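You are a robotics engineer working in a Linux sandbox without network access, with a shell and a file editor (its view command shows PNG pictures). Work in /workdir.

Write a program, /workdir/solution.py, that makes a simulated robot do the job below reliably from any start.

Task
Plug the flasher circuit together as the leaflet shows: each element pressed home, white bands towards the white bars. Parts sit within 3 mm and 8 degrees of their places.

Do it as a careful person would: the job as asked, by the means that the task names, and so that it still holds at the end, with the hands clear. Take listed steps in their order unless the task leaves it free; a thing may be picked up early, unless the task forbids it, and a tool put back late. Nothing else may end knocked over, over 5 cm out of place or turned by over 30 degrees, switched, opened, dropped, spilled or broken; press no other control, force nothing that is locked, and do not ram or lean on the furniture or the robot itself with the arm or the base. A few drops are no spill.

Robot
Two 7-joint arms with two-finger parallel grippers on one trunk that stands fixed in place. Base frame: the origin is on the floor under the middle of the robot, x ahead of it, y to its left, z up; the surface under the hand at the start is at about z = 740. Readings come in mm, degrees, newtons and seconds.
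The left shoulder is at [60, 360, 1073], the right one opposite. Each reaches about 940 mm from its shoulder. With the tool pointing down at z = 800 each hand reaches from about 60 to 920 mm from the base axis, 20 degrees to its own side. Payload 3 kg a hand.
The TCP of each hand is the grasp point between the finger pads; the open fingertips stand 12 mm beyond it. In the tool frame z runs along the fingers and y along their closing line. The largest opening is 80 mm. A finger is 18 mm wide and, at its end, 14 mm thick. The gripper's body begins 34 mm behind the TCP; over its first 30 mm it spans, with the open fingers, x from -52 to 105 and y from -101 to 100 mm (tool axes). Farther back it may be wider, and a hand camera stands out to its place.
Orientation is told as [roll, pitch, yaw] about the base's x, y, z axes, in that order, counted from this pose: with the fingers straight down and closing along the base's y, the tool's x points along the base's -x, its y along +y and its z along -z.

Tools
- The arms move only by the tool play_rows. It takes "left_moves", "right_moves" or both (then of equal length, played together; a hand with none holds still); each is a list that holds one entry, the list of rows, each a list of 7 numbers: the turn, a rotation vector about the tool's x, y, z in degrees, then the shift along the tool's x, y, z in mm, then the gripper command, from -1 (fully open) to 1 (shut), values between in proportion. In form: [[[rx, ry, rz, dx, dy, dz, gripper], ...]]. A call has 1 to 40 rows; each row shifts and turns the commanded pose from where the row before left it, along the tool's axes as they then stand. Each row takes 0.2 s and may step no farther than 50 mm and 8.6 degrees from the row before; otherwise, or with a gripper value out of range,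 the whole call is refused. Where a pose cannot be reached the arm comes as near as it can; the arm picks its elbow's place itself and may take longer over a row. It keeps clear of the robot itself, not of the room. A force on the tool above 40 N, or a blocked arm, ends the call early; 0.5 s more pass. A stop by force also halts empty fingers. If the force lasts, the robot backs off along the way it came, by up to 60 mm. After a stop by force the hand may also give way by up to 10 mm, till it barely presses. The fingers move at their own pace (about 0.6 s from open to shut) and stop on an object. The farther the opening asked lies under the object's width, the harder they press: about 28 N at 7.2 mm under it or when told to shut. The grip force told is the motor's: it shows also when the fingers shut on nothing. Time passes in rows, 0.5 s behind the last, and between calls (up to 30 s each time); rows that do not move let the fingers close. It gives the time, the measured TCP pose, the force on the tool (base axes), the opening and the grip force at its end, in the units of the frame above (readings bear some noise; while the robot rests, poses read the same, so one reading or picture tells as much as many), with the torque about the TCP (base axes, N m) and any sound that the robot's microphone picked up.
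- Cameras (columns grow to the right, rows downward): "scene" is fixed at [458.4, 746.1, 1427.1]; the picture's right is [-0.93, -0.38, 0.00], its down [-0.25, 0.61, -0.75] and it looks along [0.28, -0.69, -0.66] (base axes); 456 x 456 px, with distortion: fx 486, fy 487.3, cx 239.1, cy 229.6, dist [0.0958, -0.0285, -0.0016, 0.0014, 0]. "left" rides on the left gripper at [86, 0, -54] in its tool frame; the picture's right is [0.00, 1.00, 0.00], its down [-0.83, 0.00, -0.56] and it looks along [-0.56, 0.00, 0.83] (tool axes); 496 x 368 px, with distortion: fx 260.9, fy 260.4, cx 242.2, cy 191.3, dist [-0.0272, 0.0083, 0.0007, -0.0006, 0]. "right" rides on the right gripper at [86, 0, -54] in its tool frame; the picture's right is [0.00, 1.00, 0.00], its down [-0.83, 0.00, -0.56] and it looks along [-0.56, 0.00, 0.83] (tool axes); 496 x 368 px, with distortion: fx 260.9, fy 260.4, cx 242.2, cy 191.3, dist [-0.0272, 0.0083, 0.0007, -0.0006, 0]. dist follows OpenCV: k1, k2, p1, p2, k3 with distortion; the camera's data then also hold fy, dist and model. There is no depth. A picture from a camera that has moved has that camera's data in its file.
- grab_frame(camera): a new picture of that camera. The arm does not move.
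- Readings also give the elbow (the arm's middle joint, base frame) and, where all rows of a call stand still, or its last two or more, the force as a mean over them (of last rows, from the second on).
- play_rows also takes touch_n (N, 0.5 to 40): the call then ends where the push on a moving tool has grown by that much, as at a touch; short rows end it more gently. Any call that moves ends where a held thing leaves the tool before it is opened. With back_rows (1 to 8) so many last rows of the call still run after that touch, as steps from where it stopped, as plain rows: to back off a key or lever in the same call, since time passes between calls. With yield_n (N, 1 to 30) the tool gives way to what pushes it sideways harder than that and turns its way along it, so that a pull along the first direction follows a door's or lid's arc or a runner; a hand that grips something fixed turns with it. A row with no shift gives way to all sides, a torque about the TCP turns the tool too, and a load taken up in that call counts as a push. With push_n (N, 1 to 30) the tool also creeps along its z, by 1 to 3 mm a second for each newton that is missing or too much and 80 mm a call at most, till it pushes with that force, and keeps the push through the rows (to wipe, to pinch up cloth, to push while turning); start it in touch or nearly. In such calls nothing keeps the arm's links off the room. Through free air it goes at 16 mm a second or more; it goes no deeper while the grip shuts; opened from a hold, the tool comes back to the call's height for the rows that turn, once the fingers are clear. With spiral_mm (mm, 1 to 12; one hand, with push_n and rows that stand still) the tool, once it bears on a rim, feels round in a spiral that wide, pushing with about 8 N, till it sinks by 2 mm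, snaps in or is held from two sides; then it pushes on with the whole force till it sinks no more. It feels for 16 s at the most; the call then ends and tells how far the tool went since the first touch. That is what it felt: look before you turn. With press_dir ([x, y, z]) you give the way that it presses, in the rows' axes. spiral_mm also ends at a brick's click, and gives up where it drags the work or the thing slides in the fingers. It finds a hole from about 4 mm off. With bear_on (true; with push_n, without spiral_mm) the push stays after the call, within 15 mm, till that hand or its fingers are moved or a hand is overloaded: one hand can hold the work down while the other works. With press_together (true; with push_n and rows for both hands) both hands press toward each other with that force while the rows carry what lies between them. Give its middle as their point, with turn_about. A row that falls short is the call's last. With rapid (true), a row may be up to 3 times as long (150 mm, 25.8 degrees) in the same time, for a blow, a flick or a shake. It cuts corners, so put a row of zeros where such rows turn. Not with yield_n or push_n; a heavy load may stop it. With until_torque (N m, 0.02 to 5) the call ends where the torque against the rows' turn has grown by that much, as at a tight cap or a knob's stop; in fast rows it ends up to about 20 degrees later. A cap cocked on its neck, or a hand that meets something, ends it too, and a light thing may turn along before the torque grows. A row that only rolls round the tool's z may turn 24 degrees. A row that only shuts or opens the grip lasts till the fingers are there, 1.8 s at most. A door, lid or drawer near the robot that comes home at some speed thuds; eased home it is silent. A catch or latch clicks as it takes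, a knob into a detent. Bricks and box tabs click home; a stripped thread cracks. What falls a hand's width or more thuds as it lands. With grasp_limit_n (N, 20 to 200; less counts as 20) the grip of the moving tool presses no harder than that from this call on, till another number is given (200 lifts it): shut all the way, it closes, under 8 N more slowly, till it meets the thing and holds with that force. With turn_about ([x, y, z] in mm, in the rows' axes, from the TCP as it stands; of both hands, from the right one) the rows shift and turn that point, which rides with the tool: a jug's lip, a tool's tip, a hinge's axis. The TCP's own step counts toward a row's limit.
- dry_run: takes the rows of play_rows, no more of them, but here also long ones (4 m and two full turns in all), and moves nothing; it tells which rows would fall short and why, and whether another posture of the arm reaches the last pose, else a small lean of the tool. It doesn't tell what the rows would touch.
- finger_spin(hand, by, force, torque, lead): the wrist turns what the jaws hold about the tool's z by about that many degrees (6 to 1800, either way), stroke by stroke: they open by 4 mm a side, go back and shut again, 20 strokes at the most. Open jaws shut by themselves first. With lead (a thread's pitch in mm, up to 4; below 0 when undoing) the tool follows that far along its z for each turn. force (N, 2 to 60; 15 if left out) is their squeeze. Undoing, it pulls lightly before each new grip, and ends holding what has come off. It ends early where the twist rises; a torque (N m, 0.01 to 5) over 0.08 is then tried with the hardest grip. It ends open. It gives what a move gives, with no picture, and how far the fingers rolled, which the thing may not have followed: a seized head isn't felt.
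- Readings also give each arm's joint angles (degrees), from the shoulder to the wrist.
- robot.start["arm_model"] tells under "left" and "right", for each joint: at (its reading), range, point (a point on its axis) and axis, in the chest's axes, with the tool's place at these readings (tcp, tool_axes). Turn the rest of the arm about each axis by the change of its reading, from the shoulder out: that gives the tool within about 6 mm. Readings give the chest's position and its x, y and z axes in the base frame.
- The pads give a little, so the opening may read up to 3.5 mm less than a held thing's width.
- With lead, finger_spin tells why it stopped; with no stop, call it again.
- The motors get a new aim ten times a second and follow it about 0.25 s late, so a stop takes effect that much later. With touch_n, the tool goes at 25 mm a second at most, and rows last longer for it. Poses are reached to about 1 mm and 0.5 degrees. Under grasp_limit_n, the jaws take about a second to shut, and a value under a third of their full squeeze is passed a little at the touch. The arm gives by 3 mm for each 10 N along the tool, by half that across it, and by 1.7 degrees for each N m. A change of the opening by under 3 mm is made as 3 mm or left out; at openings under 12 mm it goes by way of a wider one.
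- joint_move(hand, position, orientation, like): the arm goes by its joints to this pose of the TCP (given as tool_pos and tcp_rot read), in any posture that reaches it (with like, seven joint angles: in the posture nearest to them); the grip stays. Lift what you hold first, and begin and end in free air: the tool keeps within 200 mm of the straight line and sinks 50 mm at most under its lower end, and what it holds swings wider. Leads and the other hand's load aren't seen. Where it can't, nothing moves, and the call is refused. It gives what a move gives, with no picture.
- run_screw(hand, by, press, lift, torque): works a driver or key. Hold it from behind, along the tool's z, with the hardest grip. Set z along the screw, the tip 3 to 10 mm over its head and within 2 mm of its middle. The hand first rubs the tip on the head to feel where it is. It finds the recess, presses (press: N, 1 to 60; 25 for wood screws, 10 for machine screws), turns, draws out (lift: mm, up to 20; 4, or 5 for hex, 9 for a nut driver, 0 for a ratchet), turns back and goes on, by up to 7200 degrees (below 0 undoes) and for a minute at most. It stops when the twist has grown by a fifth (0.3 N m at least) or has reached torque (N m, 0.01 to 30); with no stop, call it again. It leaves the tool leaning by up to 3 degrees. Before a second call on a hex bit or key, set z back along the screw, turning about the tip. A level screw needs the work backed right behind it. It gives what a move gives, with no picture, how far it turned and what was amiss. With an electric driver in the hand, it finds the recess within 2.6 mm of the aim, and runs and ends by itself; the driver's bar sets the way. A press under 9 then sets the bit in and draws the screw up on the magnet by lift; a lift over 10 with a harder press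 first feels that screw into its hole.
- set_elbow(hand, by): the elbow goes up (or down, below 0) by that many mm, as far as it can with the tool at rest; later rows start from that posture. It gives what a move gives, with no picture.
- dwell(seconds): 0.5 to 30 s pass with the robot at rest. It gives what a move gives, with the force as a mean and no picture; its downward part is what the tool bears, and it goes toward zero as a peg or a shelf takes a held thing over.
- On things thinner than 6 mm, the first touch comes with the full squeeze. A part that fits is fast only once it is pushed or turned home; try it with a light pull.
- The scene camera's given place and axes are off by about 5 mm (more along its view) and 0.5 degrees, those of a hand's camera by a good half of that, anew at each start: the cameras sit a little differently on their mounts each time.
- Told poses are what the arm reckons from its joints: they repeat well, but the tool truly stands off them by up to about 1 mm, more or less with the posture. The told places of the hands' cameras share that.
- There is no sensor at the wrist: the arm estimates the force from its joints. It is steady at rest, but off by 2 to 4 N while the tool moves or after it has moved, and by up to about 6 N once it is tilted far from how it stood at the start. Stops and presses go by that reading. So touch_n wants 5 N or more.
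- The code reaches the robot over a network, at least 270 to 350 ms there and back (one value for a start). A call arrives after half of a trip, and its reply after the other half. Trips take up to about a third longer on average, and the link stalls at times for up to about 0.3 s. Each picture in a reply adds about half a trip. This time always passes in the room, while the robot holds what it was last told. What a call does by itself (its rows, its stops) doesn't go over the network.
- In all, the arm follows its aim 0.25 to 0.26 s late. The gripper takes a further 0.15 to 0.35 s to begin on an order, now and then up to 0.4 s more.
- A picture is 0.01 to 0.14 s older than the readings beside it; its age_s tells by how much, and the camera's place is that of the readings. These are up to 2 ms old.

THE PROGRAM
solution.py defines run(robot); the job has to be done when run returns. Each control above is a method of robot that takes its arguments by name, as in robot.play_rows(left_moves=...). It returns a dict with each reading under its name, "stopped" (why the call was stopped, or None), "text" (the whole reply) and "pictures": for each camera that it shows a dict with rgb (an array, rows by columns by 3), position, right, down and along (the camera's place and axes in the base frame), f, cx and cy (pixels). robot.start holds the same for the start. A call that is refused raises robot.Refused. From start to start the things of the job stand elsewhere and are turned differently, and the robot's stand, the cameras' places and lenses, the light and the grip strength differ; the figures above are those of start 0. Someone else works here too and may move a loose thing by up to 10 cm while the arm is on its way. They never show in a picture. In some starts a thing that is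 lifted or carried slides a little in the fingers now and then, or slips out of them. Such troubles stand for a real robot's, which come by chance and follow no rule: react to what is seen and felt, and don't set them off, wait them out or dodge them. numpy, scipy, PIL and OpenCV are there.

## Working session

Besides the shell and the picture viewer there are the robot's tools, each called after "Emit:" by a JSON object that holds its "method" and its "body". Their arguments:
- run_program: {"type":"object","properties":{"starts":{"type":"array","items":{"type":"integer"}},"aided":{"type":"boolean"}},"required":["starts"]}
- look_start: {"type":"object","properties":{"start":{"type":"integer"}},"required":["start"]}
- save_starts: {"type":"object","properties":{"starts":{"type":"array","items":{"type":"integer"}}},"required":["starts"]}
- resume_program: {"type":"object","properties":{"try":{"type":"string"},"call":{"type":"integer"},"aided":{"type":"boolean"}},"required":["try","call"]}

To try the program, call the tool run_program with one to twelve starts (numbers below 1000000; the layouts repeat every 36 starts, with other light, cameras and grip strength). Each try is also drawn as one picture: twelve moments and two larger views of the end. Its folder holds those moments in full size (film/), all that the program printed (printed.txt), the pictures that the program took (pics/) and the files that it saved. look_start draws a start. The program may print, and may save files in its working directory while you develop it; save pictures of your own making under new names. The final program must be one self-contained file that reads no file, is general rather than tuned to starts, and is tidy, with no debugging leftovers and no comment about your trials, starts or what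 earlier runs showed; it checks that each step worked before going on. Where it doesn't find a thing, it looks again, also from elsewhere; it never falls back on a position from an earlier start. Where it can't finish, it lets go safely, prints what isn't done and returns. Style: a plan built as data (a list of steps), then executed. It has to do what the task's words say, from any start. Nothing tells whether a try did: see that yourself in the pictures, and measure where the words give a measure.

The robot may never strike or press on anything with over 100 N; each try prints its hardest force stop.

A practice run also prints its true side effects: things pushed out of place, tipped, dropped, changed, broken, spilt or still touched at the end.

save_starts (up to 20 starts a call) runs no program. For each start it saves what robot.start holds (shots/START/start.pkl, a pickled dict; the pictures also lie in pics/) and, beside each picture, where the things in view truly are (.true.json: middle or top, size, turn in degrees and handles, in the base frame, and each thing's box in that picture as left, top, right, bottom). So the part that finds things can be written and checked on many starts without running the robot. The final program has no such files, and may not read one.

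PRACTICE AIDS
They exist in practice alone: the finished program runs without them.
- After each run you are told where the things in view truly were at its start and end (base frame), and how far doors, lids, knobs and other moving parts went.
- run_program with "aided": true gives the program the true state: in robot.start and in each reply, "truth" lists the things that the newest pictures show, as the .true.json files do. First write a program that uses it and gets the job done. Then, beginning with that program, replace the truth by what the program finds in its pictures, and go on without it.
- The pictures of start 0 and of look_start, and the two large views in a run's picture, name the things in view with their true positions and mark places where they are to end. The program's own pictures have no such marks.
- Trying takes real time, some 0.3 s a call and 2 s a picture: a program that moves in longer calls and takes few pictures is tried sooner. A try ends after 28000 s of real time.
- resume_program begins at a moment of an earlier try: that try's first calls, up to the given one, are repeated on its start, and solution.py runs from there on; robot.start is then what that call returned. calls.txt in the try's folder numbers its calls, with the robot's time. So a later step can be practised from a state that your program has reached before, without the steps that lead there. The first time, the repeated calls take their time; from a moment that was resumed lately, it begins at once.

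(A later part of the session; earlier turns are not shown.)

```bash
cd /workdir; cat src/60_job.py
```

```text
# ---------------------------------------------------------------- the job

# Looks for the left hand (mirrored for the right): a point in the board's frame, the distance, the tool's orientation.
BOARD_LOOKS = [((-20, 20, 0), 210, (-30, 5, 0)), ((-30, 40, 0), 210, (0, 5, 45)), ((-30, 20, 0), 200, (0, -20, 0)),
               ((-10, 20, 0), 230, (0, 10, -10)), ((-30, 30, 0), 170, (0, 8, -80))]
TABLE_LOOKS = [((110, 80, MAT), 270, (0, 0, -15)), ((100, 270, MAT), 270, (0, 5, 0)), ((50, 270, MAT), 260, (0, 5, -70)),
               ((-50, 280, MAT), 260, (0, 22, 0)), ((-120, 270, MAT), 260, (0, 10, 60)), ((-200, 260, MAT), 260, (0, 25, 0)),
               ((-200, 70, MAT), 260, (0, 25, 0)), ((-180, 90, MAT), 260, (0, 10, -80))]
CORNER_SPOTS = [(170, 230), (170, -230), (140, 0), (60, 330), (60, -330), (-90, 330), (-90, -330), (0, 170), (0, -170),
                (0, 0), (-230, 0), (-250, 250), (-250, -250)]

# How far an element may have strayed (mm and degrees): as it lies, in the fingers (tool axes), in its seat.
LYING, HELD, SEATED = np.array([[4, 4, 0.4, 0.7, 0.7, 6], [4, 0.4, 4, 0.6, 8, 0.6], [1.5, 1.5, 2.5, 3, 3, 3]])
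HOVER = 45.0


class Surprise(Trouble):
    """The board does not look as it should."""


def place_of(step):
    _, x, y, yaw = LEAFLET[step]
    return shift(x, y, 0) @ turn(Z, yaw)


class Job:
    """What is known of the elements, and the steps that change it."""

    def __init__(self, robot):
        self.arms, self.board, self.planner = Arms(robot), None, None
        self.loose, self.seated, self.snapped, self.views, self.doubted = [], {}, {}, [], set()
        self.holder, self.held, self.grasp = None, None, None

    # ------------------------------------------------------------ moving

    def parts(self, *but):
        return [part for part in self.loose + list(self.seated.values()) if part not in but]

    def nearby(self, part):
        return boxes_of(other for other in self.parts(part) if norm(other.at - part.at) < 200)

    def load(self, side):
        return inv(self.grasp.pose) @ self.held.kind.boxes if side == self.holder else np.zeros((0, 4, 4))

    def solids(self, side):
        """All that this hand has to stay clear of."""
        other = np.r_[self.arms.hand(OTHER[side]), self.arms.tool(OTHER[side]) @ self.load(OTHER[side])]
        if self.planner is None:
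            return np.r_[other, [box(1500, 1500, (0, 850))]]
        return np.r_[other, self.planner.fixed, boxes_of(self.parts())]

    def go(self, side, tool, q=None, alone=True):
        if alone:
            self.park(OTHER[side])
        if q is None:
            (q,), (strain,) = self.arms.chains[side].solve(tool)
            if not np.isfinite(strain):
                raise Trouble(f"out of the {side} arm's reach")
        self.arms.travel(side, tool, q, self.solids(side), self.load(side))

    def park(self, side):
        self.go(side, tool_pose((420, 440 * OUTWARD[side], 980), (0, 0, 0)), alone=False)

    def hover(self, side, tool, q):
        """Goes to this pose, or as near above it as leaves room for a swing."""
        self.park(OTHER[side])
        shape = np.r_[gripper(self.arms.gap(side)), self.load(side)]
        tools = np.array([shift(0, 0, up) @ tool for up in (0, 15, 30, 45, 60)])
        postures, reached = self.arms.chains[side].follow(np.tile(q, (len(tools), 1)), tools)
        best = (clearance(tools, shape, self.solids(side), 10.0) - 100 * ~reached).argmax()
        self.go(side, tools[best], postures[best])

    def back_off(self, side):
        self.arms.glide(side, self.arms.tool(side) @ shift(0, 0, -STROKE))

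    def release(self, side, opening):
        """Opens the fingers and draws them back."""
        self.arms.grip(side, min(80.0, opening))
        if self.holder == side:
            self.holder = self.held = self.grasp = None
        self.back_off(side)

    def hold_mat(self, side, stay, drag):
        """Presses the mat down with shut fingers at this pose, and stays so, braced by the drag."""
        if not within(self.arms.tool(side), stay, 30, 10):
            self.arms.grip(side, 0)
            self.go(side, stay @ shift(0, 0, -STROKE), alone=False)
            self.arms.glide(side, stay, touch_n=7)
        self.arms.creep(side, (drag + (stay - self.arms.tool(side))[:3, 3]) * [1, 1, 0], 5,
                        push_n=25, press_dir=(-stay[2, :3]).tolist(), bear_on=True)

    # ------------------------------------------------------------ seeing

    def look(self, side):
        view = self.arms.look(side)
        even_out(view, self.board)
        return view

    def visit(self, side, lookouts):
        """The views from those of these tool poses (with their postures, if known) that can be reached."""
        views = []
        for tool, q in lookouts:
            try:
                self.go(side, tool, q)
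                views.append(self.look(side))
            except Trouble as trouble:
                print(f"  a look is left out: {trouble}")
        return views

    def tour(self, side, looks):
        mirror = np.array([1, OUTWARD[side], 1])
        self.arms.grip(side, 80)
        return self.visit(side, [(aimed(apply(self.board, point * mirror), distance, rpy * mirror * OUTWARD[side]), None)
                                 for point, distance, rpy in looks])

    def close_ups(self, point, distance):
        """Three views of a point, from different directions."""
        obstacles = boxes_of(part for part in self.parts() if norm(part.at - point) > 15)
        ways = {side: self.planner.lookouts(side, point, distance, obstacles, 3) for side in SIDES}
        side = min(SIDES, key=lambda side: ways[side][0] + abs(self.arms.tool(side)[1, 3]) / 300)
        return self.visit(side, ways[side][1])

    def missing(self):
        kinds = [kind for kind, *_ in LEAFLET]
        for part in self.parts() + [self.held] * (self.held is not None):
            kinds.remove(part.kind)
        return kinds

    def take_stock(self, views):
        """Forgets the elements that these views do not show where they were, and looks for all that are missing."""
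        for part in list(self.loose):
            chosen = clear_views(views, part.at, np.r_[self.planner.fixed, self.nearby(part)])
            if len(chosen) >= 2:
                seen = refit(chosen, part, np.eye(3), LYING, self.board, self.nearby(part))
                if (seen.trust < 0.35 or not within(part.pose, seen.pose, 4.5, 10)) and part in self.loose:
                    self.examine(part)
        if views and self.missing():
            found = search(views, self.board, self.missing(), self.parts())
            self.loose += found
            for part in found:
                if part.score < CERTAIN or part.margin < 0.12:
                    self.examine(part)

    def examine(self, part):
        """Fits a lying element afresh to close views, or forgets it if they do not show it. Gives the views."""
        views = self.close_ups(part.at, 165)
        if len(views) >= 2:
            seen = fit(views, part.kind, part.at, self.board, self.nearby(part), part.pose)
            part.pose, part.score, part.margin = seen.pose, seen.score, seen.margin
            if part.trust < 0.38 or any(norm(other.at - part.at) < 12 for other in self.parts(part)):
                self.loose.remove(part)
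        return views

    def survey(self):
        self.take_stock([view for side in SIDES for view in self.tour(side, TABLE_LOOKS + BOARD_LOOKS[2:4])])

    def comb(self):
        """Looks into every corner while an element is missing."""
        for x, y in CORNER_SPOTS:
            if self.missing():
                self.take_stock(self.close_ups(apply(self.board, np.array([x, y, MAT])), 190))

    def check_hold(self, views):
        """Learns from these views how the element sits in the fingers; tells whether it sits as a firm grasp should."""
        tool = views[0].tool
        expected, axes, slack = replace(self.held, pose=tool @ inv(self.grasp.pose)), tool[:3, :3], HELD
        if len(views) == 1:
            # One view tells neither distance nor turn well, so it only corrects a shift across its line of sight.
            sight = unit(np.cross(axes[:, 1], expected.at - views[0].camera[:3, 3]))
            axes, slack = tool_axes(axes[:, 1], sight), HELD * [0.1, 1, 0.7, 1, 0.12, 1]
        seen = refit(views, expected, axes, slack, self.board, boxes_of(self.parts()))
        firm = seen.trust > 0.12 and seen.margin > -0.5 and (len(views) > 1 or within(expected.pose, seen.pose, 5, 6))
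        self.grasp = replace(self.grasp, pose=inv(seen.pose) @ tool, rough=not firm)
        return firm

    def find_seat(self, view, step, seat):
        """Where the hand has to aim for this seat, by the sockets that its camera shows."""
        which, pixels = find_rings(view, self.board, 6.0)
        due = rings_due(view, self.board, np.r_[view.tool @ self.load(self.holder), boxes_of(self.parts())])
        lacking = np.setdiff1d(due, which)
        covered = (norm(SOCKETS[lacking] - place_of(step)[:3, 3]) < 11).any()
        if step not in self.doubted and (covered or len(lacking) > len(due) / 2):
            self.doubted.add(step)
            raise Surprise("the sockets are not to be seen where they should be")
        return view.camera @ inv(register(view, self.board, which, pixels)) @ seat

    def check_seat(self, step, views):
        """Counts an element as loose again if these views, and then closer ones, show it out of its seat."""
        part = self.seated[step]

        def sits(views, mm, degrees):
            seen = refit(views, part, np.eye(3), SEATED, self.board, self.nearby(part))
            return seen.trust > 0.25 and within(part.pose, seen.pose, mm, degrees)

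        if not (views and sits(views, 5, 10)):
            views = self.close_ups(part.at, 165)
            if len(views) >= 2 and not sits(views, 6, 15):
                self.loose.append(self.seated.pop(step))
                raise Trouble(f"the {part.kind.name} is not in its seat")

    # ------------------------------------------------------------ handling one element

    def still_held(self):
        if self.arms.gap(self.holder) < 4:
            raise Trouble(f"the {self.held.kind.name} is not in the fingers")

    def lift_off(self, side, part, tool):
        """Begins the lift. Pins that pinch a rail are drawn so slowly that they slide out and do not lift the mat."""
        arms, weight = self.arms, self.arms.force(side)[2]
        arms.glide(side, shift(0, 0, 5) @ tool, pace=3)
        if self.planner.straddle(part) < 14 or weight - arms.force(side)[2] > 4:
            arms.glide(side, shift(0, 0, PIN + 12) @ tool, pace=0.1)
            if weight - arms.force(side)[2] > 7:
                arms.glide(side, shift(0, 0, 2) @ tool, pace=3)
                raise Trouble(f"the {part.kind.name} is stuck")

    def pick(self, part, option):
        side, grasp, arms = option.side, option.grasp, self.arms
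        self.planner.tried.append(part.pose @ grasp.pose)
        arms.grip(side, option.opening)
        self.hover(side, part.pose @ grasp.pose @ shift(0, 0, -STROKE), option.q)
        seen = refit([self.look(side)], part, np.eye(3), LYING, self.board, self.nearby(part))
        if seen.trust > 0.3 and seen.margin > -0.2 and within(part.pose, seen.pose, 7, 12):
            part.pose = seen.pose
        elif part not in self.doubted:
            self.doubted.add(part)
            raise Trouble(f"the {part.kind.name} does not lie as expected")
        self.doubted.discard(part)
        tool = part.pose @ grasp.pose
        if clearance(tool[None], bite(option.opening), np.r_[self.planner.fixed, self.nearby(part)])[0] < -0.7:
            raise Trouble(f"no room to grasp the {part.kind.name} so")
        arms.glide(side, tool @ shift(0, 0, -STROKE), tool, touch_n=8)
        if not within(arms.tool(side), tool, 3.5, 5):
            raise Trouble(f"the fingers did not get round the {part.kind.name}")
        gap = arms.grip(side, 0)
        self.lift_off(side, part, tool)
        self.loose.remove(part)
        self.holder, self.held = side, part
        self.grasp = replace(grasp, rough=grasp.rough or abs(gap + 0.6 - grasp.width) > 1.5)
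        self.still_held()
        arms.glide(side, shift(0, 0, STROKE) @ tool, pace=15)
        self.still_held()

    def hand_over(self, grasp):
        giver, taker, arms = self.holder, OTHER[self.holder], self.arms
        meeting = self.planner.meeting(giver, self.grasp, grasp, boxes_of(self.parts()))
        if meeting is None:
            raise Trouble("the hands find no way to meet")
        at, giver_q, taker_q = meeting
        self.go(giver, at @ self.grasp.pose, giver_q)
        self.still_held()
        arms.grip(taker, grasp.width + 10)
        ready = at @ grasp.pose @ shift(0, 0, -STROKE - 20)
        self.go(taker, ready, arms.chains[taker].follow(taker_q[None], ready[None])[0][0], alone=False)
        views = [self.look(giver), self.look(taker)]
        self.still_held()
        if not self.check_hold(views) or self.planner.takers(self.grasp, [grasp])[0] < 0.5:
            return
        tool = views[0].tool @ inv(self.grasp.pose) @ grasp.pose
        arms.glide(taker, tool @ shift(0, 0, -45))
        arms.glide(taker, tool, touch_n=8)
        if not within(arms.tool(taker), tool, 3, 5) or abs(arms.grip(taker, 0) + 0.6 - grasp.width) > 2:
            self.release(taker, grasp.width + 10)
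            raise Trouble(f"the {taker} hand did not get hold of the {self.held.kind.name}")
        opening, self.holder, self.grasp = self.grasp.width + 9, taker, grasp
        self.release(giver, opening)
        self.park(giver)
        self.still_held()

    def lay(self, option):
        side, part, arms = self.holder, self.held, self.arms
        tool = option.pose @ self.grasp.pose
        self.hover(side, shift(0, 0, HOVER) @ tool, option.q)
        self.still_held()
        arms.glide(side, shift(0, 0, HOVER) @ tool, tool, touch_n=7)
        self.still_held()
        part.pose = shift(0, 0, self.board[2, 3] + TABLE - lowest(option.pose, part.kind.boxes)) @ option.pose
        self.release(side, max(option.opening, arms.gap(side) + 8))
        self.loose.append(part)
        seen = refit([self.look(side)], part, np.eye(3), LYING, self.board, self.nearby(part))
        if seen.trust > 0.6 and seen.margin > 0.1 and abs(part.pose[2, 1]) > 0.99 and within(part.pose, seen.pose, 5, 10):
            part.pose = seen.pose
        else:
            self.examine(part)
            if part not in self.loose:
                raise Trouble(f"the {part.kind.name} did not stay where it was laid")

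    def press(self, tool, opening, spiral):
        """Feels the pins into their sockets and presses; tells whether they went in, and whether they snapped home."""
        side, arms, down = self.holder, self.arms, (-tool[2, :3]).tolist()
        arms.play(side, np.zeros((3, 6)), push_n=25, spiral_mm=spiral, press_dir=down)
        for regrip in (False, True, True, None):
            height = (arms.tool(side) - tool)[2, 3]
            if "snap" in str(arms.state.get("heard")):
                return True, True
            if regrip is None or abs(height) > PIN - 3.5:
                return height <= PIN - 3.5, False
            if regrip:
                # Pins that are partly in would lift the board; let go, they come to stand as the sockets want them.
                arms.grip(side, opening)
                arms.glide(side, shift(0, 0, max(height, 1.5)) @ tool)
                arms.grip(side, 0)
                self.still_held()
            arms.play(side, np.zeros((15, 6)), push_n=30, press_dir=down)

    def plug(self, option, step):
        side, arms, kind = self.holder, self.arms, self.held.kind
        self.hover(side, shift(0, 0, HOVER) @ option.pose @ self.grasp.pose, option.q)
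        for spiral in (3, 5):
            self.still_held()
            view = self.look(side)
            if not (self.check_hold([view])
                    and self.planner.plugs(side, kind, place_of(step), [self.grasp], boxes_of(self.parts()), 0.0)):
                return
            tool = self.find_seat(view, step, option.pose) @ self.grasp.pose
            arms.glide(side, shift(0, 0, HOVER) @ tool, shift(0, 0, PIN + 9) @ tool)
            self.still_held()
            arms.glide(side, shift(0, 0, PIN + 2.5) @ tool, touch_n=8)
            self.still_held()
            entered, self.snapped[step] = self.press(tool, option.opening, spiral)
            if entered:
                self.held.pose, self.seated[step] = option.pose, self.held
                self.release(side, option.opening)
                self.check_seat(step, [self.look(side)])
                return self.planner.tried.clear()
            arms.glide(side, shift(0, 0, HOVER) @ tool, pace=12)
        raise Trouble(f"the pins of the {kind.name} do not find their sockets")

    def shove(self, part):
        """Clears the way for an element that clamps a rail, and slides it off the rail's end."""
        for side, tools, postures in self.planner.shoves(part):
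            sweep = np.r_[(tools[:, None] @ gripper(FORK)).reshape(-1, 4, 4),
                          shift(-25, 0, 0) @ tools @ inv(tools[0]) @ part.boxes[0]]
            for other in list(self.loose):
                if other is not part and other in self.loose and clearance(other.pose[None], other.kind.boxes, sweep)[0] < 2:
                    self.set_aside(other)
            stay = self.planner.steadier(side, tools[::4], postures[::4], boxes_of(self.parts()))
            if stay is not None and clearance(tools, gripper(FORK), boxes_of(self.parts(part))).min() > 1:
                return self.push_along(side, tools[0], tools[-1], stay)
        raise Trouble(f"no way to slide the {part.kind.name} off its rail")

    def push_along(self, side, start, end, stay):
        """Pushes from pose to pose, as slowly as keeps the force moderate, while the other hand holds the mat down."""
        arms, helper, way, push = self.arms, OTHER[side], unit((end - start)[:3, 3]), 0.0
        arms.grip(side, FORK)
        self.go(side, start @ shift(0, 0, -STROKE))
        arms.glide(side, start, touch_n=7)
        for _ in range(400):
            rest, push = (end - arms.tool(side))[:3, 3] @ way, (push - arms.force(side) @ way) / 2
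            if arms.force(helper)[2] < 15:
                arms.glide(side, shift(-(rest + 1) * way) @ end)
                self.hold_mat(helper, stay, -5 * way)
            elif rest < (-10 if push > 8 else 0):
                break
            arms.creep(side, np.clip((28 - push) / 3, 0, 2) * way, 20)
        for hand in (helper, side):
            self.back_off(hand)
            self.park(hand)

    def carry(self, errand, step):
        """Makes the cheapest next move with the held element, till it is out of the hands."""
        actions = {"pass": self.hand_over, "lay": self.lay, "plug": lambda option: self.plug(option, step)}
        for _ in range(5):
            moves = errand.onward(self.holder, self.grasp, self.held.pose)[1]
            if not moves:
                break
            move, how = moves[0]
            actions[move](how)
            if self.held is None:
                return
        raise Trouble(f"no way on with the {self.held.kind.name}")

    def put_down(self):
        """Lays whatever is held on the free table."""
        self.grasp = replace(self.grasp, rough=True)
        options = [option for spot in self.planner.free_spots(self.parts())[:24:8]
                   for option in self.planner.lays(self.holder, self.held.kind, self.grasp, spot, boxes_of(self.parts()))]
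        if not options:
            raise Trouble(f"no place to lay the {self.held.kind.name} down")
        self.lay(min(options, key=lambda option: option.cost))

    def free_the_hands(self):
        """Gets both hands away from whatever they are near, and empty."""
        arms = self.arms
        if self.held is not None and arms.gap(self.holder) < 4:
            self.holder = self.held = self.grasp = None
        for side in sorted(SIDES, key=lambda side: side == self.holder):
            tool = arms.tool(side)
            if side == self.holder:
                if tool[2, 3] < self.board[2, 3] + 50:
                    arms.glide(side, shift(0, 0, HOVER) @ tool, pace=12)
                self.put_down()
            elif clearance(tool[None], gripper(arms.gap(side)), self.solids(side), 25.0)[0] < 12:
                self.release(side, arms.gap(side) + 8 * (arms.openings[side] == 0))

    def recover(self, part, trouble):
        """After a trouble: frees the hands, and finds out anew how things lie."""
        near = part.at if self.holder is None else self.arms.tool(self.holder)[:3, 3]
        handled = self.held is not None
        self.free_the_hands()
        if part in self.loose and not handled:
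            self.take_stock(self.examine(part))
        if self.missing():
            self.take_stock(self.close_ups(np.r_[near[:2], self.board[2, 3] + MAT], 250))
        if self.missing() or isinstance(trouble, Surprise):
            self.survey()

    def attempt(self, part, errand, moves, step=None):
        """Picks the element up and carries it on; whatever happens, ends with empty hands."""
        print(f"  {part.kind.name}, {moves[0][1].side} hand: {', '.join(move for move, _ in moves)}")
        try:
            self.pick(part, moves[0][1])
            self.carry(errand, step)
        except Trouble as trouble:
            for _ in range(3):
                print(f"  {trouble}")
                try:
                    return self.recover(part, trouble)
                except Trouble as another:
                    trouble = another
            raise trouble

    def set_aside(self, part):
        """Moves an element to the free table; tells whether there was a way."""
        errand = Errand(self.planner, part.kind, None, self.parts(part))
        moves = errand.route(part)[1]
        if moves:
            self.attempt(part, errand, moves)
        return bool(moves)

    def in_the_way(self, part, cost, step):
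        """The other loose elements that should be moved before this one goes to its place."""
        place = (self.board @ place_of(step))[:3, 3]
        for other in sorted(self.loose, key=lambda other: min(norm(other.at - part.at), norm(other.at - place)))[:5]:
            if other is not part:
                if norm(other.at - place) < 55 and (abs(apply(inv(self.board), other.at)[:2]) < (105, 147)).all():
                    yield other
                elif cost > 12 and Errand(self.planner, part.kind, place_of(step),
                                          self.parts(part, other)).route(part)[0] < cost - 2:
                    yield other

    # ------------------------------------------------------------ the plan's steps

    def find_the_board(self):
        views = []
        for x, y in ((540, 200), (600, 120), (480, 280)):
            for side in SIDES:
                self.go(side, tool_pose((x, y * OUTWARD[side], 1000), (0, 0, -25 * OUTWARD[side])), alone=False)
                views.append((side, self.arms.look(side)))
            self.board = find_board([view for _, view in views[-2:]])
            if self.board is not None:
                self.planner, self.views = Planner(self.arms.chains, self.board), views
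                return
        raise Trouble("the board is not to be seen")

    def calibrate_cameras(self, origin=None):
        arms, shots, others = self.arms, self.views, []
        for side in SIDES:
            shots += [(side, view) for view in self.tour(side, BOARD_LOOKS)]
            others += [(side, view) for view in self.tour(side, TABLE_LOOKS)]
        self.board, arms.mounts, offsets = calibrate(shots, self.board)
        arms.offsets = {side: arms.offsets[side] + offsets[side] for side in SIDES}
        self.planner, self.views = Planner(arms.chains, self.board, origin), [view for _, view in shots + others]
        for side, view in shots + others:
            view.tool = shift(offsets[side]) @ view.tool
            view.camera = view.tool @ arms.mounts[side]
            even_out(view, self.board)

    def find_the_elements(self):
        self.take_stock(self.views)
        self.views = []
        self.comb()

    def free_the_rails(self):
        """Frees the elements that clamp a rail; as that shakes the mat, all is then measured anew."""
        for _ in range(3):
            for part in [part for part in self.loose if self.planner.straddle(part) < 4][:1]:
                print(f"  {part.kind.name}: slide it off its rail")
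                self.shove(part)
                self.loose, origin = [], self.planner.origin
                self.find_the_board()
                self.calibrate_cameras(origin)
                self.find_the_elements()

    def make_room(self):
        """Sets aside the elements that the growing circuit would shut in."""
        for part in list(self.loose):
            if part in self.loose and (abs(apply(inv(self.board), part.at)[:2]) < (210, 260)).all():
                last = max(k for k, (kind, *_) in enumerate(LEAFLET) if kind is part.kind)
                built = [Part(LEAFLET[k][0], self.planner.seats(LEAFLET[k][0], place_of(k))[0]) for k in range(last)]
                later = Errand(self.planner, part.kind, None, built).route(part)[0]
                if later > 10.5 and Errand(self.planner, part.kind, None, self.parts(part)).route(part)[0] < later - 1:
                    self.set_aside(part)

    def place(self, step):
        kind = LEAFLET[step][0]
        for _ in range(10):
            if step in self.seated:
                return
            for look in (self.survey, self.comb):
                if all(part.kind is not kind for part in self.loose):
                    look()
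            routes = []
            for part in self.loose:
                if part.kind is kind:
                    errand = Errand(self.planner, kind, place_of(step), self.parts(part))
                    routes.append((*errand.route(part), part, errand))
            if not routes:
                raise Trouble(f"no {kind.name} is to be seen")
            cost, moves, part, errand = min(routes, key=lambda route: route[0])
            if not any(self.set_aside(other) for other in self.in_the_way(part, cost, step)):
                if moves:
                    self.attempt(part, errand, moves, step)
                else:
                    self.planner.tried.append(part.pose)
                    self.take_stock(self.examine(part))
        if step not in self.seated:
            raise Trouble(f"the {kind.name} could not be plugged in")

    def check_the_circuit(self):
        views = [view for side in SIDES for view in self.tour(side, BOARD_LOOKS[1:4])]
        for step, part in list(self.seated.items()):
            try:
                self.check_seat(step, clear_views(views, part.at + 8 * Z, self.nearby(part)))
            except Trouble as trouble:
                print(f"  {trouble}")
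                self.recover(part, trouble)

    def withdraw(self):
        try:
            if self.planner is not None:
                self.free_the_hands()
        finally:
            if self.held is not None:
                self.arms.glide(self.holder, shift(0, 0, -250) @ self.arms.tool(self.holder), touch_n=7)
                self.release(self.holder, self.arms.gap(self.holder) + 10)
            for side in SIDES:
                self.park(side)


# The plan: each entry holds a step and its arguments. The job cannot go on without the steps that prepare it.
PREPARATION = [(Job.find_the_board,), (Job.calibrate_cameras,)]
PLUGGING = [(Job.place, step) for step in range(len(LEAFLET))]
PLAN = [*PREPARATION, (Job.find_the_elements,), (Job.free_the_rails,), (Job.make_room,),
        *PLUGGING, (Job.check_the_circuit,), *PLUGGING]


def carry_out(job, action, *arguments):
    """Runs one step of the plan; tells whether it worked."""
    try:
        action(job, *arguments)
    except Exception as trouble:
        print(f"Step {action.__name__} failed: {trouble}")
        return False
    return True


def run(robot):
    job = Job(robot)
    for entry in PLAN:
        if not carry_out(job, *entry) and (entry in PREPARATION or job.held is not None):
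            break
    carry_out(job, Job.withdraw)
    undone = [f"{kind.name} at ({x}, {y}) {'was not heard to snap home' if step in job.seated else 'is not plugged in'}"
              for step, (kind, x, y, _) in enumerate(LEAFLET) if not (step in job.seated and job.snapped[step])]
    print("Not done: " + "; ".join(undone) if undone else "All elements are pressed home.")
```

```bash
cd /workdir; cat src/15_kit.py src/30_sight.py
```

```text
# ---------------------------------------------------------------- the gripper

SIDES = ("left", "right")
OTHER = dict(zip(SIDES, SIDES[::-1]))
OUTWARD = dict(zip(SIDES, (1, -1)))
STROKE = 60.0
FORK = 26.0  # An opening that passes either side of a rail and of an element's pins.
FINGER = np.array([box(9, (0, 15), (-10, 12)), box(10, (0, 19), (-22, -10)), box(11, (0, 26), (-36, -22))])
PALM = np.array([box(21, 104, (-60, -33)), box(32, 104, (-100, -60)), box((-55, -28), 19, (-84, -42)),
                 box((20, 80), 13, (-100, -60)), shift(90, 0, -66) @ turn(Y, -31) @ box(14, 14, 19)])


def fingers(gap):
    """Both fingers in the tool's frame, for one opening or several."""
    one = FINGER + np.multiply.outer(gap, np.outer([0, 0.5, 0, 0], [0, 0, 0, 1]))[..., None, :, :]
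    return np.concatenate([one, np.diag([-1.0, -1, 1, 1]) @ one], -3)


def gripper(gap, stroke=0.0):
    """The whole hand, or the room that it needs to come so far along its fingers."""
    both = fingers(gap)
    boxes = np.concatenate([both, np.broadcast_to(PALM, (*both.shape[:-3], *PALM.shape))], -3)
    boxes[..., :-1, 2, 2] += stroke / 2
    boxes[..., :-1, 2, 3] -= stroke / 2
    return boxes


def bite(gap):
    """The room that the hand needs to come round a thing and to shut on it."""
    boxes = gripper(gap, STROKE)
    for tip, sign in ((0, 1), (len(FINGER), -1)):
        boxes[..., tip, 1, 1] += sign * gap / 4
        boxes[..., tip, 1, 3] -= sign * gap / 4
    return boxes


# ---------------------------------------------------------------- the kit

PIN = 13.0


@dataclass(frozen=True, eq=False)
class Kind:
    """An element's looks. Its frame lies in the body's middle: x towards the band, z away from the pins."""
    name: str
    colour: tuple
    cap: tuple = (0, 0, 0)
    banded: bool = False
    size: tuple = (36, 18, 18)
    pins: tuple = (-9.5, 9.5)

    @property
    def half(self):
        return np.array(self.size) / 2

    @property
    def body(self):
        return box(*self.half)

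    @property
    def boxes(self):
        top = self.half[2]
        cap = [box(self.cap[0] / 2, self.cap[1] / 2, (top, top + self.cap[2]))] if self.cap[2] else []
        return np.array([self.body, box(11.5, 2, (-top - PIN, -top))] + cap)


LINK = Kind("link", (230, 228, 223), (20, 2, 0), size=(31, 12, 18))
YELLOW = Kind("yellow resistor", (240, 199, 76), (20, 4, 4))
ORANGE = Kind("orange resistor", (238, 142, 66), (20, 4, 4))
CAPACITOR = Kind("capacitor", (74, 117, 203), (18, 7, 9))
TRANSISTOR = Kind("transistor", (65, 65, 64), (8, 8, 7), True, pins=(-9.5, 0, 9.5))
RED = Kind("red lamp", (205, 72, 64), (8, 8, 10), True)
GREEN = Kind("green lamp", (86, 180, 105), (8, 8, 10), True)
KEY = Kind("key", (72, 157, 153), (11, 11, 7))
FUSE = Kind("fuse", (168, 174, 176), (20, 5, 5))
SUPPLY = Kind("supply", (113, 80, 146), banded=True, size=(54, 28, 20))
DIODE = Kind("diode", (137, 95, 69), (20, 4, 4), True)

# The leaflet's steps: what goes where on the board (x ahead, y to the left), and which way its band points.
LEAFLET = [
    (LINK, 80, -45, 90), (LINK, -78, -45, 90),
    (YELLOW, 48, 25, 0), (YELLOW, 48, -115, 0),
    (ORANGE, 48, -22, 0), (ORANGE, 48, -68, 0),
    (CAPACITOR, -22, -10, 90), (CAPACITOR, -22, -80, 90),
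    (TRANSISTOR, -54, 25, 0), (TRANSISTOR, -54, -115, 0),
    (RED, 2, 25, 0), (GREEN, 2, -115, 0),
    (KEY, 78, 70, 90), (FUSE, 48, 112, 0),
    (SUPPLY, -14, 112, 0), (DIODE, -78, 70, 90),
]
KINDS = list(dict.fromkeys(kind for kind, *_ in LEAFLET))
SOCKETS = np.array([apply(shift(x, y, 0) @ turn(Z, yaw), pin * X) for kind, x, y, yaw in LEAFLET for pin in kind.pins])

# What stands round the board, in the board's frame (its origin is the middle of its top).
BOARD_TOP, TABLE, MAT, RAIL_TOP = 770.0, -30.0, -24.0, -10.0
RAILS, RAIL_ENDS = (-275, -200, 200, 275), (-126.5, 153.5)
SURROUNDINGS = [
    ("table", box((-430, 700), 1200, (-130, TABLE))),
    ("mat", box((-150, 170), 340, (-130, MAT))),
    ("board", box(98, 140, (-130, 0))),
    *[("rail", box(RAIL_ENDS, (y + d - 3, y + d + 3), (-60, RAIL_TOP))) for y in RAILS for d in (-5.5, 5.5)],
    ("leaflet", shift(182, 0, TABLE) @ turn(Y, 25) @ box((0, 10), 209, (0, 325))),
    ("leaflet", box((215, 330), 209, (TABLE, 30))),
    ("cloth", box((-150, 95), (368, 700), (TABLE, -2))),
    ("tray", box((-152, 133), (-620, -371), (TABLE, 42))),
]


# ---------------------------------------------------------------- colours
# Colours are told as they look under the light that shows the table as TONES["table"].

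TONES = {"table": (200, 190, 170), "mat": (116, 128, 132), "board": (73, 104, 127)}
LOOKALIKES = {"rail": [TRANSISTOR], "cloth": [ORANGE, DIODE, LINK], "tray": [ORANGE, DIODE, FUSE, TRANSISTOR],
              "other": [LINK, FUSE, TRANSISTOR]}
GROUNDS = [*TONES, *LOOKALIKES]
GROUND_OF = np.array([GROUNDS.index(name if name in GROUNDS else "other") for name, _ in SURROUNDINGS] + [-1])
FIXED = np.array([shape for _, shape in SURROUNDINGS])


def tints(rgb):
    """Two numbers for the hue and its strength, and the log of the brightness."""
    r, g, b = np.moveaxis(np.asarray(rgb, np.float32), -1, 0)
    total = r + g + b
    return 0.707 * (r - b) / total, 0.408 * (2 * g - r - b) / total, np.log(total / 3)


def likeness(tint, colour, even):
    """How likely these tints are on an evenly lit surface of this colour, or else on a small body."""
    u, v, bright = tint
    cu, cv, own = map(float, tints(colour))
    strength = float(np.hypot(cu, cv))
    du, dv = (cu / strength, cv / strength) if strength > 0.06 else (1.0, 0.0)
    grain = 0.35 * np.exp(-bright)
    along = grain + (0.003 + 0.06 * strength if even else 0.008 + 0.2 * strength)
    across = grain + (0.002 + 0.02 * strength if even else 0.002 + 0.045 * strength)
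    far = (((u - cu) * du + (v - cv) * dv) / along) ** 2 + (((v - cv) * du - (u - cu) * dv) / across) ** 2
    lights = ((0.8, 0.0, 0.07), (0.2, -0.35, 0.35)) if even else ((0.6, -0.03, 0.16), (0.4, -0.65, 0.35))
    lit = sum(share / width * np.exp(-0.5 * ((bright - own - middle) / width) ** 2) for share, middle, width in lights)
    return lit / (along * across) * (1 + far / 6) ** -4


def grounds(origin, rays, board):
    """How far along each ray the fixed surroundings lie, and which of GROUNDS is seen there."""
    depth, index = cast(origin, rays, board @ FIXED)
    place = apply(inv(board), origin + rays * depth[..., None])
    ground = GROUND_OF[index]
    ground[(index < 0) | (place[..., 0] > 330)
           | ((ground == GROUNDS.index("board")) & (place[..., 2] < -0.5))] = GROUNDS.index("other")
    return depth, ground


def even_out(view, board):
    """Gives the view a map of the light, as told by the table, the mat and the board."""
    pixels = np.stack(np.meshgrid(np.arange(3.5, view.size[0], 8), np.arange(3.5, view.size[1], 8)), -1)
    origin, rays = view.camera[:3, 3], view.rays(pixels)
    ground = grounds(origin, rays, board)[1]
    known = (ground < 3) & (cast(origin, rays, view.hands)[1] < 0)
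    tones = np.array([TONES[name] for name in GROUNDS[:3]])[np.minimum(ground, 2)]
    ratio = np.log((sample(cv2.medianBlur(view.rgb, 5), pixels) + 4.0) / tones)
    light = overall = np.median(ratio[known], 0) if known.any() else np.zeros(3)
    for _ in range(2):
        off = ratio - light
        level = off.mean(-1, keepdims=True)
        weight = ((known * np.where(ground == 2, 0.3, 1))[..., None]
                  * np.exp(-((off - level) ** 2).sum(-1, keepdims=True) / 0.01 - (level / 0.6) ** 2))
        light = ((cv2.GaussianBlur(ratio * weight, (0, 0), 3) + 0.01 * overall)
                 / (cv2.GaussianBlur(weight, (0, 0), 3)[..., None] + 0.01))
    view.light = np.exp(light).astype(np.float32)


def colours_at(view, pixels, blur):
    soft = cv2.GaussianBlur(view.rgb.astype(np.float32), (0, 0), blur)
    return (sample(soft, pixels) + 4) / sample(view.light, (pixels - 3.5) / 8)


def evidence(rgb, ground, kinds):
    """For each kind, from -1 to 1 per pixel: does it show that kind rather than what should be there?"""
    tint = tints(rgb)
    odds = {kind: likeness(tint, kind.colour, False) for kind in KINDS}
    plain = 400 * (1 + (tint[0] / 0.08) ** 2 + (tint[1] / 0.02) ** 2) ** -2
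    behind = np.zeros_like(plain)
    for k, name in enumerate(GROUNDS):
        near = cv2.dilate(np.uint8(ground == k), np.ones((3, 3))) > 0
        if k < 3:
            expected = likeness([t[near] for t in tint], TONES[name], True) + plain[near] * (2.0 if name == "board" else 0.05)
        else:
            expected = sum(odds[kind][near] for kind in LOOKALIKES[name]) + (name != "rail") * (4 * plain[near] + 30)
        behind[near] = np.maximum(behind[near], expected)
    border = cv2.morphologyEx(np.uint8(ground), cv2.MORPH_GRADIENT, np.ones((3, 3))) > 0
    behind += 8 * plain * border
    all_kinds, out = sum(odds.values()), []
    for kind in kinds:
        others = 0.2 * np.maximum(all_kinds - odds[kind], 0) + 1
        out.append((odds[kind] - behind - others) / (odds[kind] + behind + others + odds[LINK] * kind.banded))
    return out


# ---------------------------------------------------------------- fitting an element to several views

def cube_edges():
    """Per edge of the cube: its two corners and the faces (axis, sign) on its two sides."""
    edges = []
    for axis in range(3):
        i, j = (axis + 1) % 3, (axis + 2) % 3
        for si in (-1, 1):
            for sj in (-1, 1):
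                ends = np.flatnonzero((CORNERS[:, i] == si) & (CORNERS[:, j] == sj))[::si * sj]
                edges.append([*ends, i, si, j, sj])
    return np.array(edges).T


EDGES = cube_edges()
CREDIBLE, CERTAIN = 0.42, 0.72


class Sight:
    """What several views show round one place, each redrawn as a small picture aimed at it."""
    SIZE = 112

    def __init__(self, views, kind, centre, radius, board, others):
        self.kind, self.board, n = kind, board, self.SIZE
        self.solids = np.r_[board @ FIXED, others]
        self.origins = np.array([view.camera[:3, 3] for view in views])
        self.hands = [view.hands for view in views]
        self.scale = 2 * radius / n
        grid = np.stack(np.meshgrid(np.arange(n), np.arange(n)), -1) - (n - 1) / 2
        lenses, maps, colours, self.weights = [], [], [], []
        for view, origin in zip(views, self.origins):
            distance, along = norm(centre - origin), unit(centre - origin)
            right = unit(np.cross(view.camera[:3, 1], along))
            axes = np.array([right, np.cross(along, right), along])
            lenses.append(np.array([[1, 0, 0], [0, 1, 0], [0, 0, self.scale / distance]]) @ np.c_[axes, -axes @ origin])
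            rays = unit(grid @ axes[:2] * self.scale + distance * along)
            pixels = view.project(origin + 100 * rays)
            grain = (centre - origin) @ view.camera[:3, 2] / view.focal[0]
            rgb = colours_at(view, pixels, max(0.5, 0.5 * self.scale / grain))
            depth, ground = grounds(origin, rays, board)
            other = cast(origin, rays, others)[0]
            ground[other < depth] = GROUNDS.index("other")
            hand = cast(origin, rays, view.hands)[0]
            ground[hand < 1e3] = GROUNDS.index("other")
            shown = view.inside(pixels) & (np.minimum(np.minimum(depth, other), hand) > distance - 25)
            shown = cv2.erode(np.float32(shown), np.ones((3, 3)))
            vote = evidence(rgb, ground, [kind])[0] * shown
            vote[(vote < 0) & (np.minimum(np.minimum(depth, other), hand) < distance)] *= 0.3
            maps.append(np.dstack([*self.flux(vote, grid), *self.edges(rgb, shown)]))
            colours.append(np.dstack([rgb, shown]))
            self.weights.append(1 / (0.6 + grain))
        self.lenses, self.weights = np.float32(lenses), np.array(self.weights) / sum(self.weights)
        self.maps, self.colours = np.float32(np.vstack(maps)), np.float32(np.vstack(colours))
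        self.whites = np.dstack([np.log(self.colours[..., :3].min(2) + 5), self.colours[..., 3]])
        self.offsets = np.float32((n - 1) / 2 + np.outer(np.arange(len(views)), [0, n]))

    @staticmethod
    def flux(vote, grid):
        """A field whose flow out of any outline is the sum of the votes inside it."""
        k = 2 * np.pi * np.stack(np.meshgrid(*[np.fft.fftfreq(len(vote))] * 2))
        waves = np.fft.fft2(vote) / (1e-9 + (k ** 2).sum(0))
        return np.fft.ifft2(-1j * k * waves).real + vote.mean() * np.moveaxis(grid, -1, 0) / 2

    def edges(self, rgb, shown):
        """Each edge's direction as a doubled angle, at a strength of up to 1."""
        soft = cv2.GaussianBlur(rgb, (0, 0), 0.6)
        gy, gx = np.gradient(soft, axis=(0, 1))
        xx, yy, xy = (gx * gx).mean(2), (gy * gy).mean(2), (gx * gy).mean(2)
        faint = 0.022 * self.scale * (cv2.blur(soft.mean(2), (7, 7)) + 25)
        strength = shown / (cv2.dilate(xx + yy, np.ones((5, 5))) + faint ** 2)
        return (yy - xx) * strength, -2 * xy * strength

    def pixels(self, points):
        """Places in the stacked pictures, with the views as the first axis."""
        flat = np.float32(points).reshape(-1, 3)
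        seen = flat @ self.lenses[:, :, :3].swapaxes(1, 2) + self.lenses[:, None, :, 3]
        limit = self.SIZE / 2 - 1
        spots = np.clip(seen[..., :2] / seen[..., 2:], -limit, limit) + self.offsets[:, None]
        return spots.reshape(-1, *points.shape[:-1], 2)

    def outline(self, poses):
        """Per pose: the votes inside the body's outline and the support of its edges."""
        corners = self.pixels(apply(poses, CORNERS * self.kind.half))
        start, end, i, si, j, sj = EDGES
        eye = np.einsum("vnk,nkj->vnj", self.origins[:, None] - poses[:, :3, 3], poses[:, :3, :3]) / self.kind.half
        left, right = np.float32(eye[..., i] * si > 1), np.float32(eye[..., j] * sj > 1)
        run = corners[:, :, end] - corners[:, :, start]
        steps = np.float32([0.1, 0.26, 0.42, 0.58, 0.74, 0.9])[:, None, None, None, None]
        seen = sample(self.maps, corners[:, :, start] + steps * run).mean(0)
        dx, dy = run[..., 0], run[..., 1]
        votes = ((right - left) * (seen[..., 0] * dy - seen[..., 1] * dx)).sum(-1)
        support = (seen[..., 2] * (dx * dx - dy * dy) + seen[..., 3] * 2 * dx * dy) / (np.hypot(dx, dy) + 0.1)
        support = (support * (abs(left - right) + 0.7 * left * right)).sum(-1)
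        length, width, height = self.kind.size
        return (self.weights @ votes * self.scale ** 2 / (1.4 * length * max(width, height)),
                self.weights @ support * self.scale / (3 * (length + height)))

    def sunk(self, poses, points):
        """How deep these points of the element would lie under the table, the mat, a rail or the board."""
        place = apply(inv(self.board) @ poses, points)
        ground = FIXED[GROUND_OF[:-1] < 4]
        depth = np.diagonal(ground, 0, 1, 2)[:, :3] - abs(place[:, :, None] - ground[:, :3, 3])
        return np.maximum(depth.min(-1).max((1, 2)), 0)

    def band(self, poses):
        """Per pose and long face (+y, -y, +z, -z): how much whiter the band's place is than the body beside it."""
        half = self.kind.half
        faces = np.array([Y, -Y, Z, -Z])
        spots = (faces[:, None] + np.cross(faces, X)[:, None] * [[-0.7], [0], [0.7]]) * half
        spots = spots + (half[0] - np.array([2.6, 5.0, 8.0]))[:, None, None, None] * X
        facing = np.einsum("vnk,nfk->vnf", unit(self.origins[:, None] - poses[:, :3, 3]), faces @ poses[:, :3, :3].swapaxes(1, 2))
        seen = sample(self.whites, self.pixels(apply(poses, spots.reshape(-1, 3)))).reshape(*facing.shape[:2], 3, 4, 3, 2)
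        white, shown = seen[..., 0], seen[:, :, 1, :, :, 1]
        whiter = (np.clip((white[:, :, 0] + white[:, :, 1]) / 2 - white[:, :, 2], -0.6, 0.9) * shown).mean(-1)
        return np.tensordot(self.weights, np.clip(facing - 0.15, 0, 0.6) * whiter, 1)

    def score(self, poses):
        votes, support = self.outline(poses)
        return 0.7 * votes + support + (0.25 * self.band(poses).sum(1) if self.kind.banded else 0)

    def stands_out(self, poses, points, axis, flank):
        """Per pose: do these points of a slim piece along this axis differ from what flanks them?"""
        points = apply(poses, np.array(points, float))
        visible = np.array([[cast(origin, unit(p - origin), np.r_[self.solids, hands, [T @ self.kind.body]])[0]
                             > norm(p - origin) - 0.2 for T, p in zip(poses, points)]
                            for origin, hands in zip(self.origins, self.hands)])
        across = unit(np.cross(poses[None, :, None, :3, axis], points - self.origins[:, None, None]))
        views, steps = np.arange(len(self.origins)), np.array([-flank, -1, 0, 1, flank])[:, None, None, None, None]
        seen = sample(self.colours, self.pixels(points + across * steps)[views, :, views])
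        shade = np.log(seen[..., :3] + 10)
        left, right, middle = shade[:, :1], shade[:, 4:], shade[:, 1:4]
        contrast = norm(middle - np.clip(middle, np.minimum(left, right), np.maximum(left, right))).max(1)
        return self.weights @ (visible * seen[..., 3].min(1) * (np.minimum(contrast / 0.25, 1) - 0.4)).mean(-1)

    def details(self, poses):
        """Per pose: how well the pins, the cap and the band are seen where they should be."""
        kind, hz = self.kind, self.kind.half[2]
        score = self.stands_out(poses, [(x, 0, -hz - z) for x in kind.pins for z in (4, 6.5, 9)], 2, 4.0)
        long, wide, high = kind.cap
        if long > 1.5 * wide:
            score += 0.6 * self.stands_out(poses, [(x, 0, hz + 0.6 * high + 0.1) for x in (-3, 0, 3)], 0,
                                           max(wide, high) / 2 + 2.5)
        elif high:
            score += 0.4 * self.stands_out(poses, [(0, 0, hz + high * z) for z in (0.5, 0.8)], 2, long / 2 + 3)
        if kind.banded:
            score += self.band(poses) @ [1, 1, 1, -0.5]
        pins = np.array([[x, 0, -hz - z] for x in kind.pins for z in (5, PIN)])
        plugged = (norm(apply(inv(self.board) @ poses, pins)[:, :, None, :2] - SOCKETS[:, :2]).min(-1) < 5).all(1)
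        return score - 0.1 * np.maximum(self.sunk(poses, pins) - 2.5, 0) * ~plugged


def jostle(poses, spread, rng):
    """Poses shifted and turned at random, by so many mm and degrees."""
    out = poses.copy()
    size = rng.uniform(0.3, 1.3, (len(poses), 1))
    out[:, :3, 3] += size * spread[0] * rng.normal(size=(len(poses), 3))
    turns = Rotation.from_rotvec(size * spread[1] * rng.normal(size=(len(poses), 3)) * [1.6, 1, 1], degrees=True)
    out[:, :3, :3] = out[:, :3, :3] @ turns.as_matrix()
    return out


def evolve(score, herds, spreads, brood, rng, vary=jostle):
    """Improves each herd of candidates by varying its best ones. Gives each herd's best and its score."""
    rows, flat = np.arange(len(herds))[:, None], (-1, *herds.shape[2:])
    scores = score(herds.reshape(flat)).reshape(len(herds), -1)
    for spread in spreads:
        keep = np.argsort(-scores, 1)[:, :5]
        parents = herds[rows, keep[:, rng.integers(keep.shape[1], size=brood)]]
        fresh = vary(parents.reshape(flat), spread, rng)
        herds = np.concatenate([herds[rows, keep], fresh.reshape(parents.shape)], 1)
        scores = np.c_[scores[rows, keep], score(fresh).reshape(len(herds), -1)]
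    return herds[rows[:, 0], scores.argmax(1)], scores.max(1)


@dataclass(eq=False)
class Part:
    """An element as last seen: score tells how well its shape fitted, margin how sure it is which way pins and band point."""
    kind: Kind
    pose: np.ndarray
    score: float = 0.0
    margin: float = 0.0

    @property
    def trust(self):
        return self.score + 0.4 * np.clip(self.margin, 0, 1)

    @property
    def at(self):
        return self.pose[:3, 3]

    @property
    def boxes(self):
        return self.pose @ self.kind.boxes


def clear_views(views, point, solids, most=5):
    """The nearest views that show this point, from directions that differ."""
    rated = []
    for view in views:
        origin, spots = view.camera[:3, 3], point + 9 * CORNERS
        free = (view.inside(view.project(spots), 6)
                & (cast(origin, unit(spots - origin), np.r_[solids, view.hands])[0] > norm(point - origin) - 22))
        if free.mean() > 0.6:
            rated.append([free.mean() ** 2 / norm(point - origin), unit(point - origin), view])
    chosen = []
    while rated and len(chosen) < most:
        _, along, view = rated.pop(int(np.argmax([r[0] for r in rated])))
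        chosen.append(view)
        for r in rated:
            r[0] *= 1 - 0.45 * np.exp(-(norm(r[1] - along) / 0.3) ** 2)
    return chosen


def fit(views, kind, centre, board, others, known=None):
    """The element of this kind that best explains the views near this place."""
    rng = np.random.default_rng(0)
    sight = Sight(views, kind, centre, 32 + kind.half[0], board, others)
    supports = board @ FIXED[GROUND_OF[:-1] < 5]

    def score(candidates):
        return sight.score(candidates) - 0.03 * sight.sunk(candidates, CORNERS * kind.half)

    def oriented(body, value):
        rolls = range(0, 360, 90 if kind.size[1] == kind.size[2] else 180)
        ways = np.array([body @ turn(Z, flip) @ turn(X, roll) for flip in ((0, 180) if kind.banded else (0,)) for roll in rolls])
        afloat = gaps((ways[:, None] @ kind.boxes)[:, :, None], supports).min((1, 2))
        marks = sight.details(ways) - 0.05 * np.maximum(afloat - 2, 0)
        return Part(kind, ways[marks.argmax()], value + 0.3 * marks.max(), np.ptp(np.sort(marks)[-2:]))

    herds, count = 8, 2400
    yaws = (np.arange(count) // (count // herds) % 4 + rng.random(count)) * 45 + rng.choice([0, 180], count)
    angles = np.c_[rng.choice([0, 90, 0, 90, 30, 60, 120, 150], count), rng.choice([0] * 12 + [-25, 25, 90], count), yaws]
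    poses = np.tile(np.eye(4), (count, 1, 1))
    poses[:, :3, :3] = Rotation.from_euler("xyz", angles, degrees=True).as_matrix()
    poses[:, :2, 3] = centre[:2] + rng.normal(0, 6, (count, 2))
    spots = np.c_[centre[:2] + rng.normal(0, 8, (20, 2)), np.full(20, board[2, 3] + 100)]
    floors = [p[2] - cast(p, -Z[None], supports)[0][0] for p in spots]
    poses[:, 2, 3] = (rng.choice(floors, count) + abs(poses[:, 2, :3]) @ kind.half
                      + PIN * (np.arange(count) >= count / 2) * rng.random(count) ** 0.5)
    if known is not None:
        poses[:count // herds] = jostle(np.tile(known, (count // herds, 1, 1)), (1, 2), rng)
    bodies, values = evolve(score, poses.reshape(herds, -1, 4, 4),
                            zip(np.geomspace(3.5, 0.7, 10), np.geomspace(12, 2.5, 10)), 45, rng)
    rough = max((oriented(bodies[k], values[k]) for k in np.argsort(-values)[:3]), key=lambda part: part.score)
    sight = Sight(views, kind, rough.at, 22 + kind.half[0], board, others)
    bodies, values = evolve(score, rough.pose[None, None], zip(np.geomspace(1.5, 0.15, 9), np.geomspace(5, 0.6, 9)), 120, rng)
    return oriented(bodies[0], values[0])


def refit(views, part, axes, slack, board, others):
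    """The part as the views show it, shifted and turned along these axes by about the slack (mm and degrees)."""
    rng, frame = np.random.default_rng(0), pose(axes, part.at)
    sight = Sight(views, part.kind, part.at, 20 + part.kind.half[0] + max(slack[:3]), board, others)

    def moved(steps):
        out = np.tile(np.eye(4), (len(steps), 1, 1))
        out[:, :3, :3] = Rotation.from_rotvec(steps[:, 3:] * slack[3:], degrees=True).as_matrix()
        out[:, :3, 3] = steps[:, :3] * slack[:3]
        return frame @ out @ inv(frame) @ part.pose

    def vary(steps, spread, rng):
        return steps + spread * rng.uniform(0.3, 1.3, (len(steps), 1)) * rng.normal(size=steps.shape)

    steps, values = evolve(lambda steps: sight.score(moved(steps)) - 0.004 * (steps ** 2).sum(1),
                           rng.normal(size=(3, 300, 6)), np.geomspace(0.6, 0.03, 11), 70, rng, vary)
    best = moved(steps)[values.argmax()]
    flips = np.array([best @ turn(Z, flip) @ turn(X, roll) for flip in ((0, 180) if part.kind.banded else (0,))
                      for roll in range(0, 360, 90 if part.kind.size[1] == part.kind.size[2] else 180)])
    marks = sight.details(flips)
    return replace(part, pose=best, score=values.max() + 0.3 * marks[0], margin=marks[0] - marks[1:].max())


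def prospects(views, board, kinds, others):
    """Per kind: the places over the table where the views agree on its colour, best first."""
    step, heights = 3.0, (-16.0, 4.0)
    xs, ys = np.arange(-380, 250, step), np.arange(-520, 520, step)
    grid = apply(board, np.stack(np.meshgrid(xs, ys, heights, indexing="ij"), -1))
    votes, counts = np.zeros((*grid.shape[:3], len(kinds)), np.float32), np.zeros(grid.shape[:3], np.float32)
    for view in views:
        pixels = np.stack(np.meshgrid(np.arange(0.5, view.size[0], 2), np.arange(0.5, view.size[1], 2)), -1)
        origin, rays = view.camera[:3, 3], view.rays(pixels)
        depth, ground = grounds(origin, rays, board)
        blocked = cast(origin, rays, np.r_[view.hands, others])[0] < depth
        depth[cv2.dilate(np.uint8(blocked), np.ones((3, 3))) > 0] = 0
        vote = np.dstack(evidence(colours_at(view, pixels, 0.9), ground, kinds)).astype(np.float32)
        spots, distance = view.project(grid), norm(grid - origin)
        shown = view.inside(spots)
        cells = np.minimum(np.round((spots[shown] - 0.5) / 2).astype(int), np.array(depth.shape[::-1]) - 1)[:, ::-1]
        weight = (depth[tuple(cells.T)] > distance[shown] - 5) * (250 / np.maximum(distance[shown], 200)) ** 2
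        votes[shown] += weight[:, None] * (vote[tuple(cells.T)] + 1)
        counts[shown] += weight
    found = {}
    for k, kind in enumerate(kinds):
        share = cv2.GaussianBlur(votes[..., k] / (counts + 0.3), (0, 0), 1.5)
        best = share.max(2) * ((xs[:, None] < 172) | (abs(ys) > 205))
        i, j = np.nonzero((best == cv2.dilate(best, np.ones((11, 11)))) & (best > 0.15))
        order = np.argsort(-best[i, j])
        found[kind] = [(best[a, b], grid[a, b, share[a, b].argmax()]) for a, b in zip(i[order], j[order])]
    return found


def boxes_of(parts):
    return np.concatenate([np.zeros((0, 4, 4))] + [part.boxes for part in parts])


def search(views, board, wanted, known):
    """The wanted elements (a list of kinds) as far as the views show them apart from the known ones."""
    kinds = sorted(set(wanted), key=lambda kind: -norm(np.array(tints(kind.colour)[:2])) - kind.banded)
    hints, found = prospects(views, board, kinds, boxes_of(known)), []
    for kind in kinds:
        fits, count = [], wanted.count(kind)
        for strength, at in hints[kind][:count + 5]:
            taken = known + found + [part for part in fits if part.trust > CREDIBLE]
            if strength < 0.8 or sum(part.score > CERTAIN for part in fits) >= count:
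                break
            nearby = boxes_of(part for part in known + found if norm(part.at - at) < 120)
            chosen = clear_views(views, at, np.r_[board @ FIXED, nearby])
            if len(chosen) >= 2 and all(norm((part.at - at)[:2]) > 15 for part in taken):
                fits.append(fit(chosen, kind, at, board, nearby))
        for part in sorted(fits, key=lambda part: -part.trust):
            if count and part.trust > CREDIBLE and all(norm(other.at - part.at) > 13 for other in known + found):
                found.append(part)
                count -= 1
    return found
```

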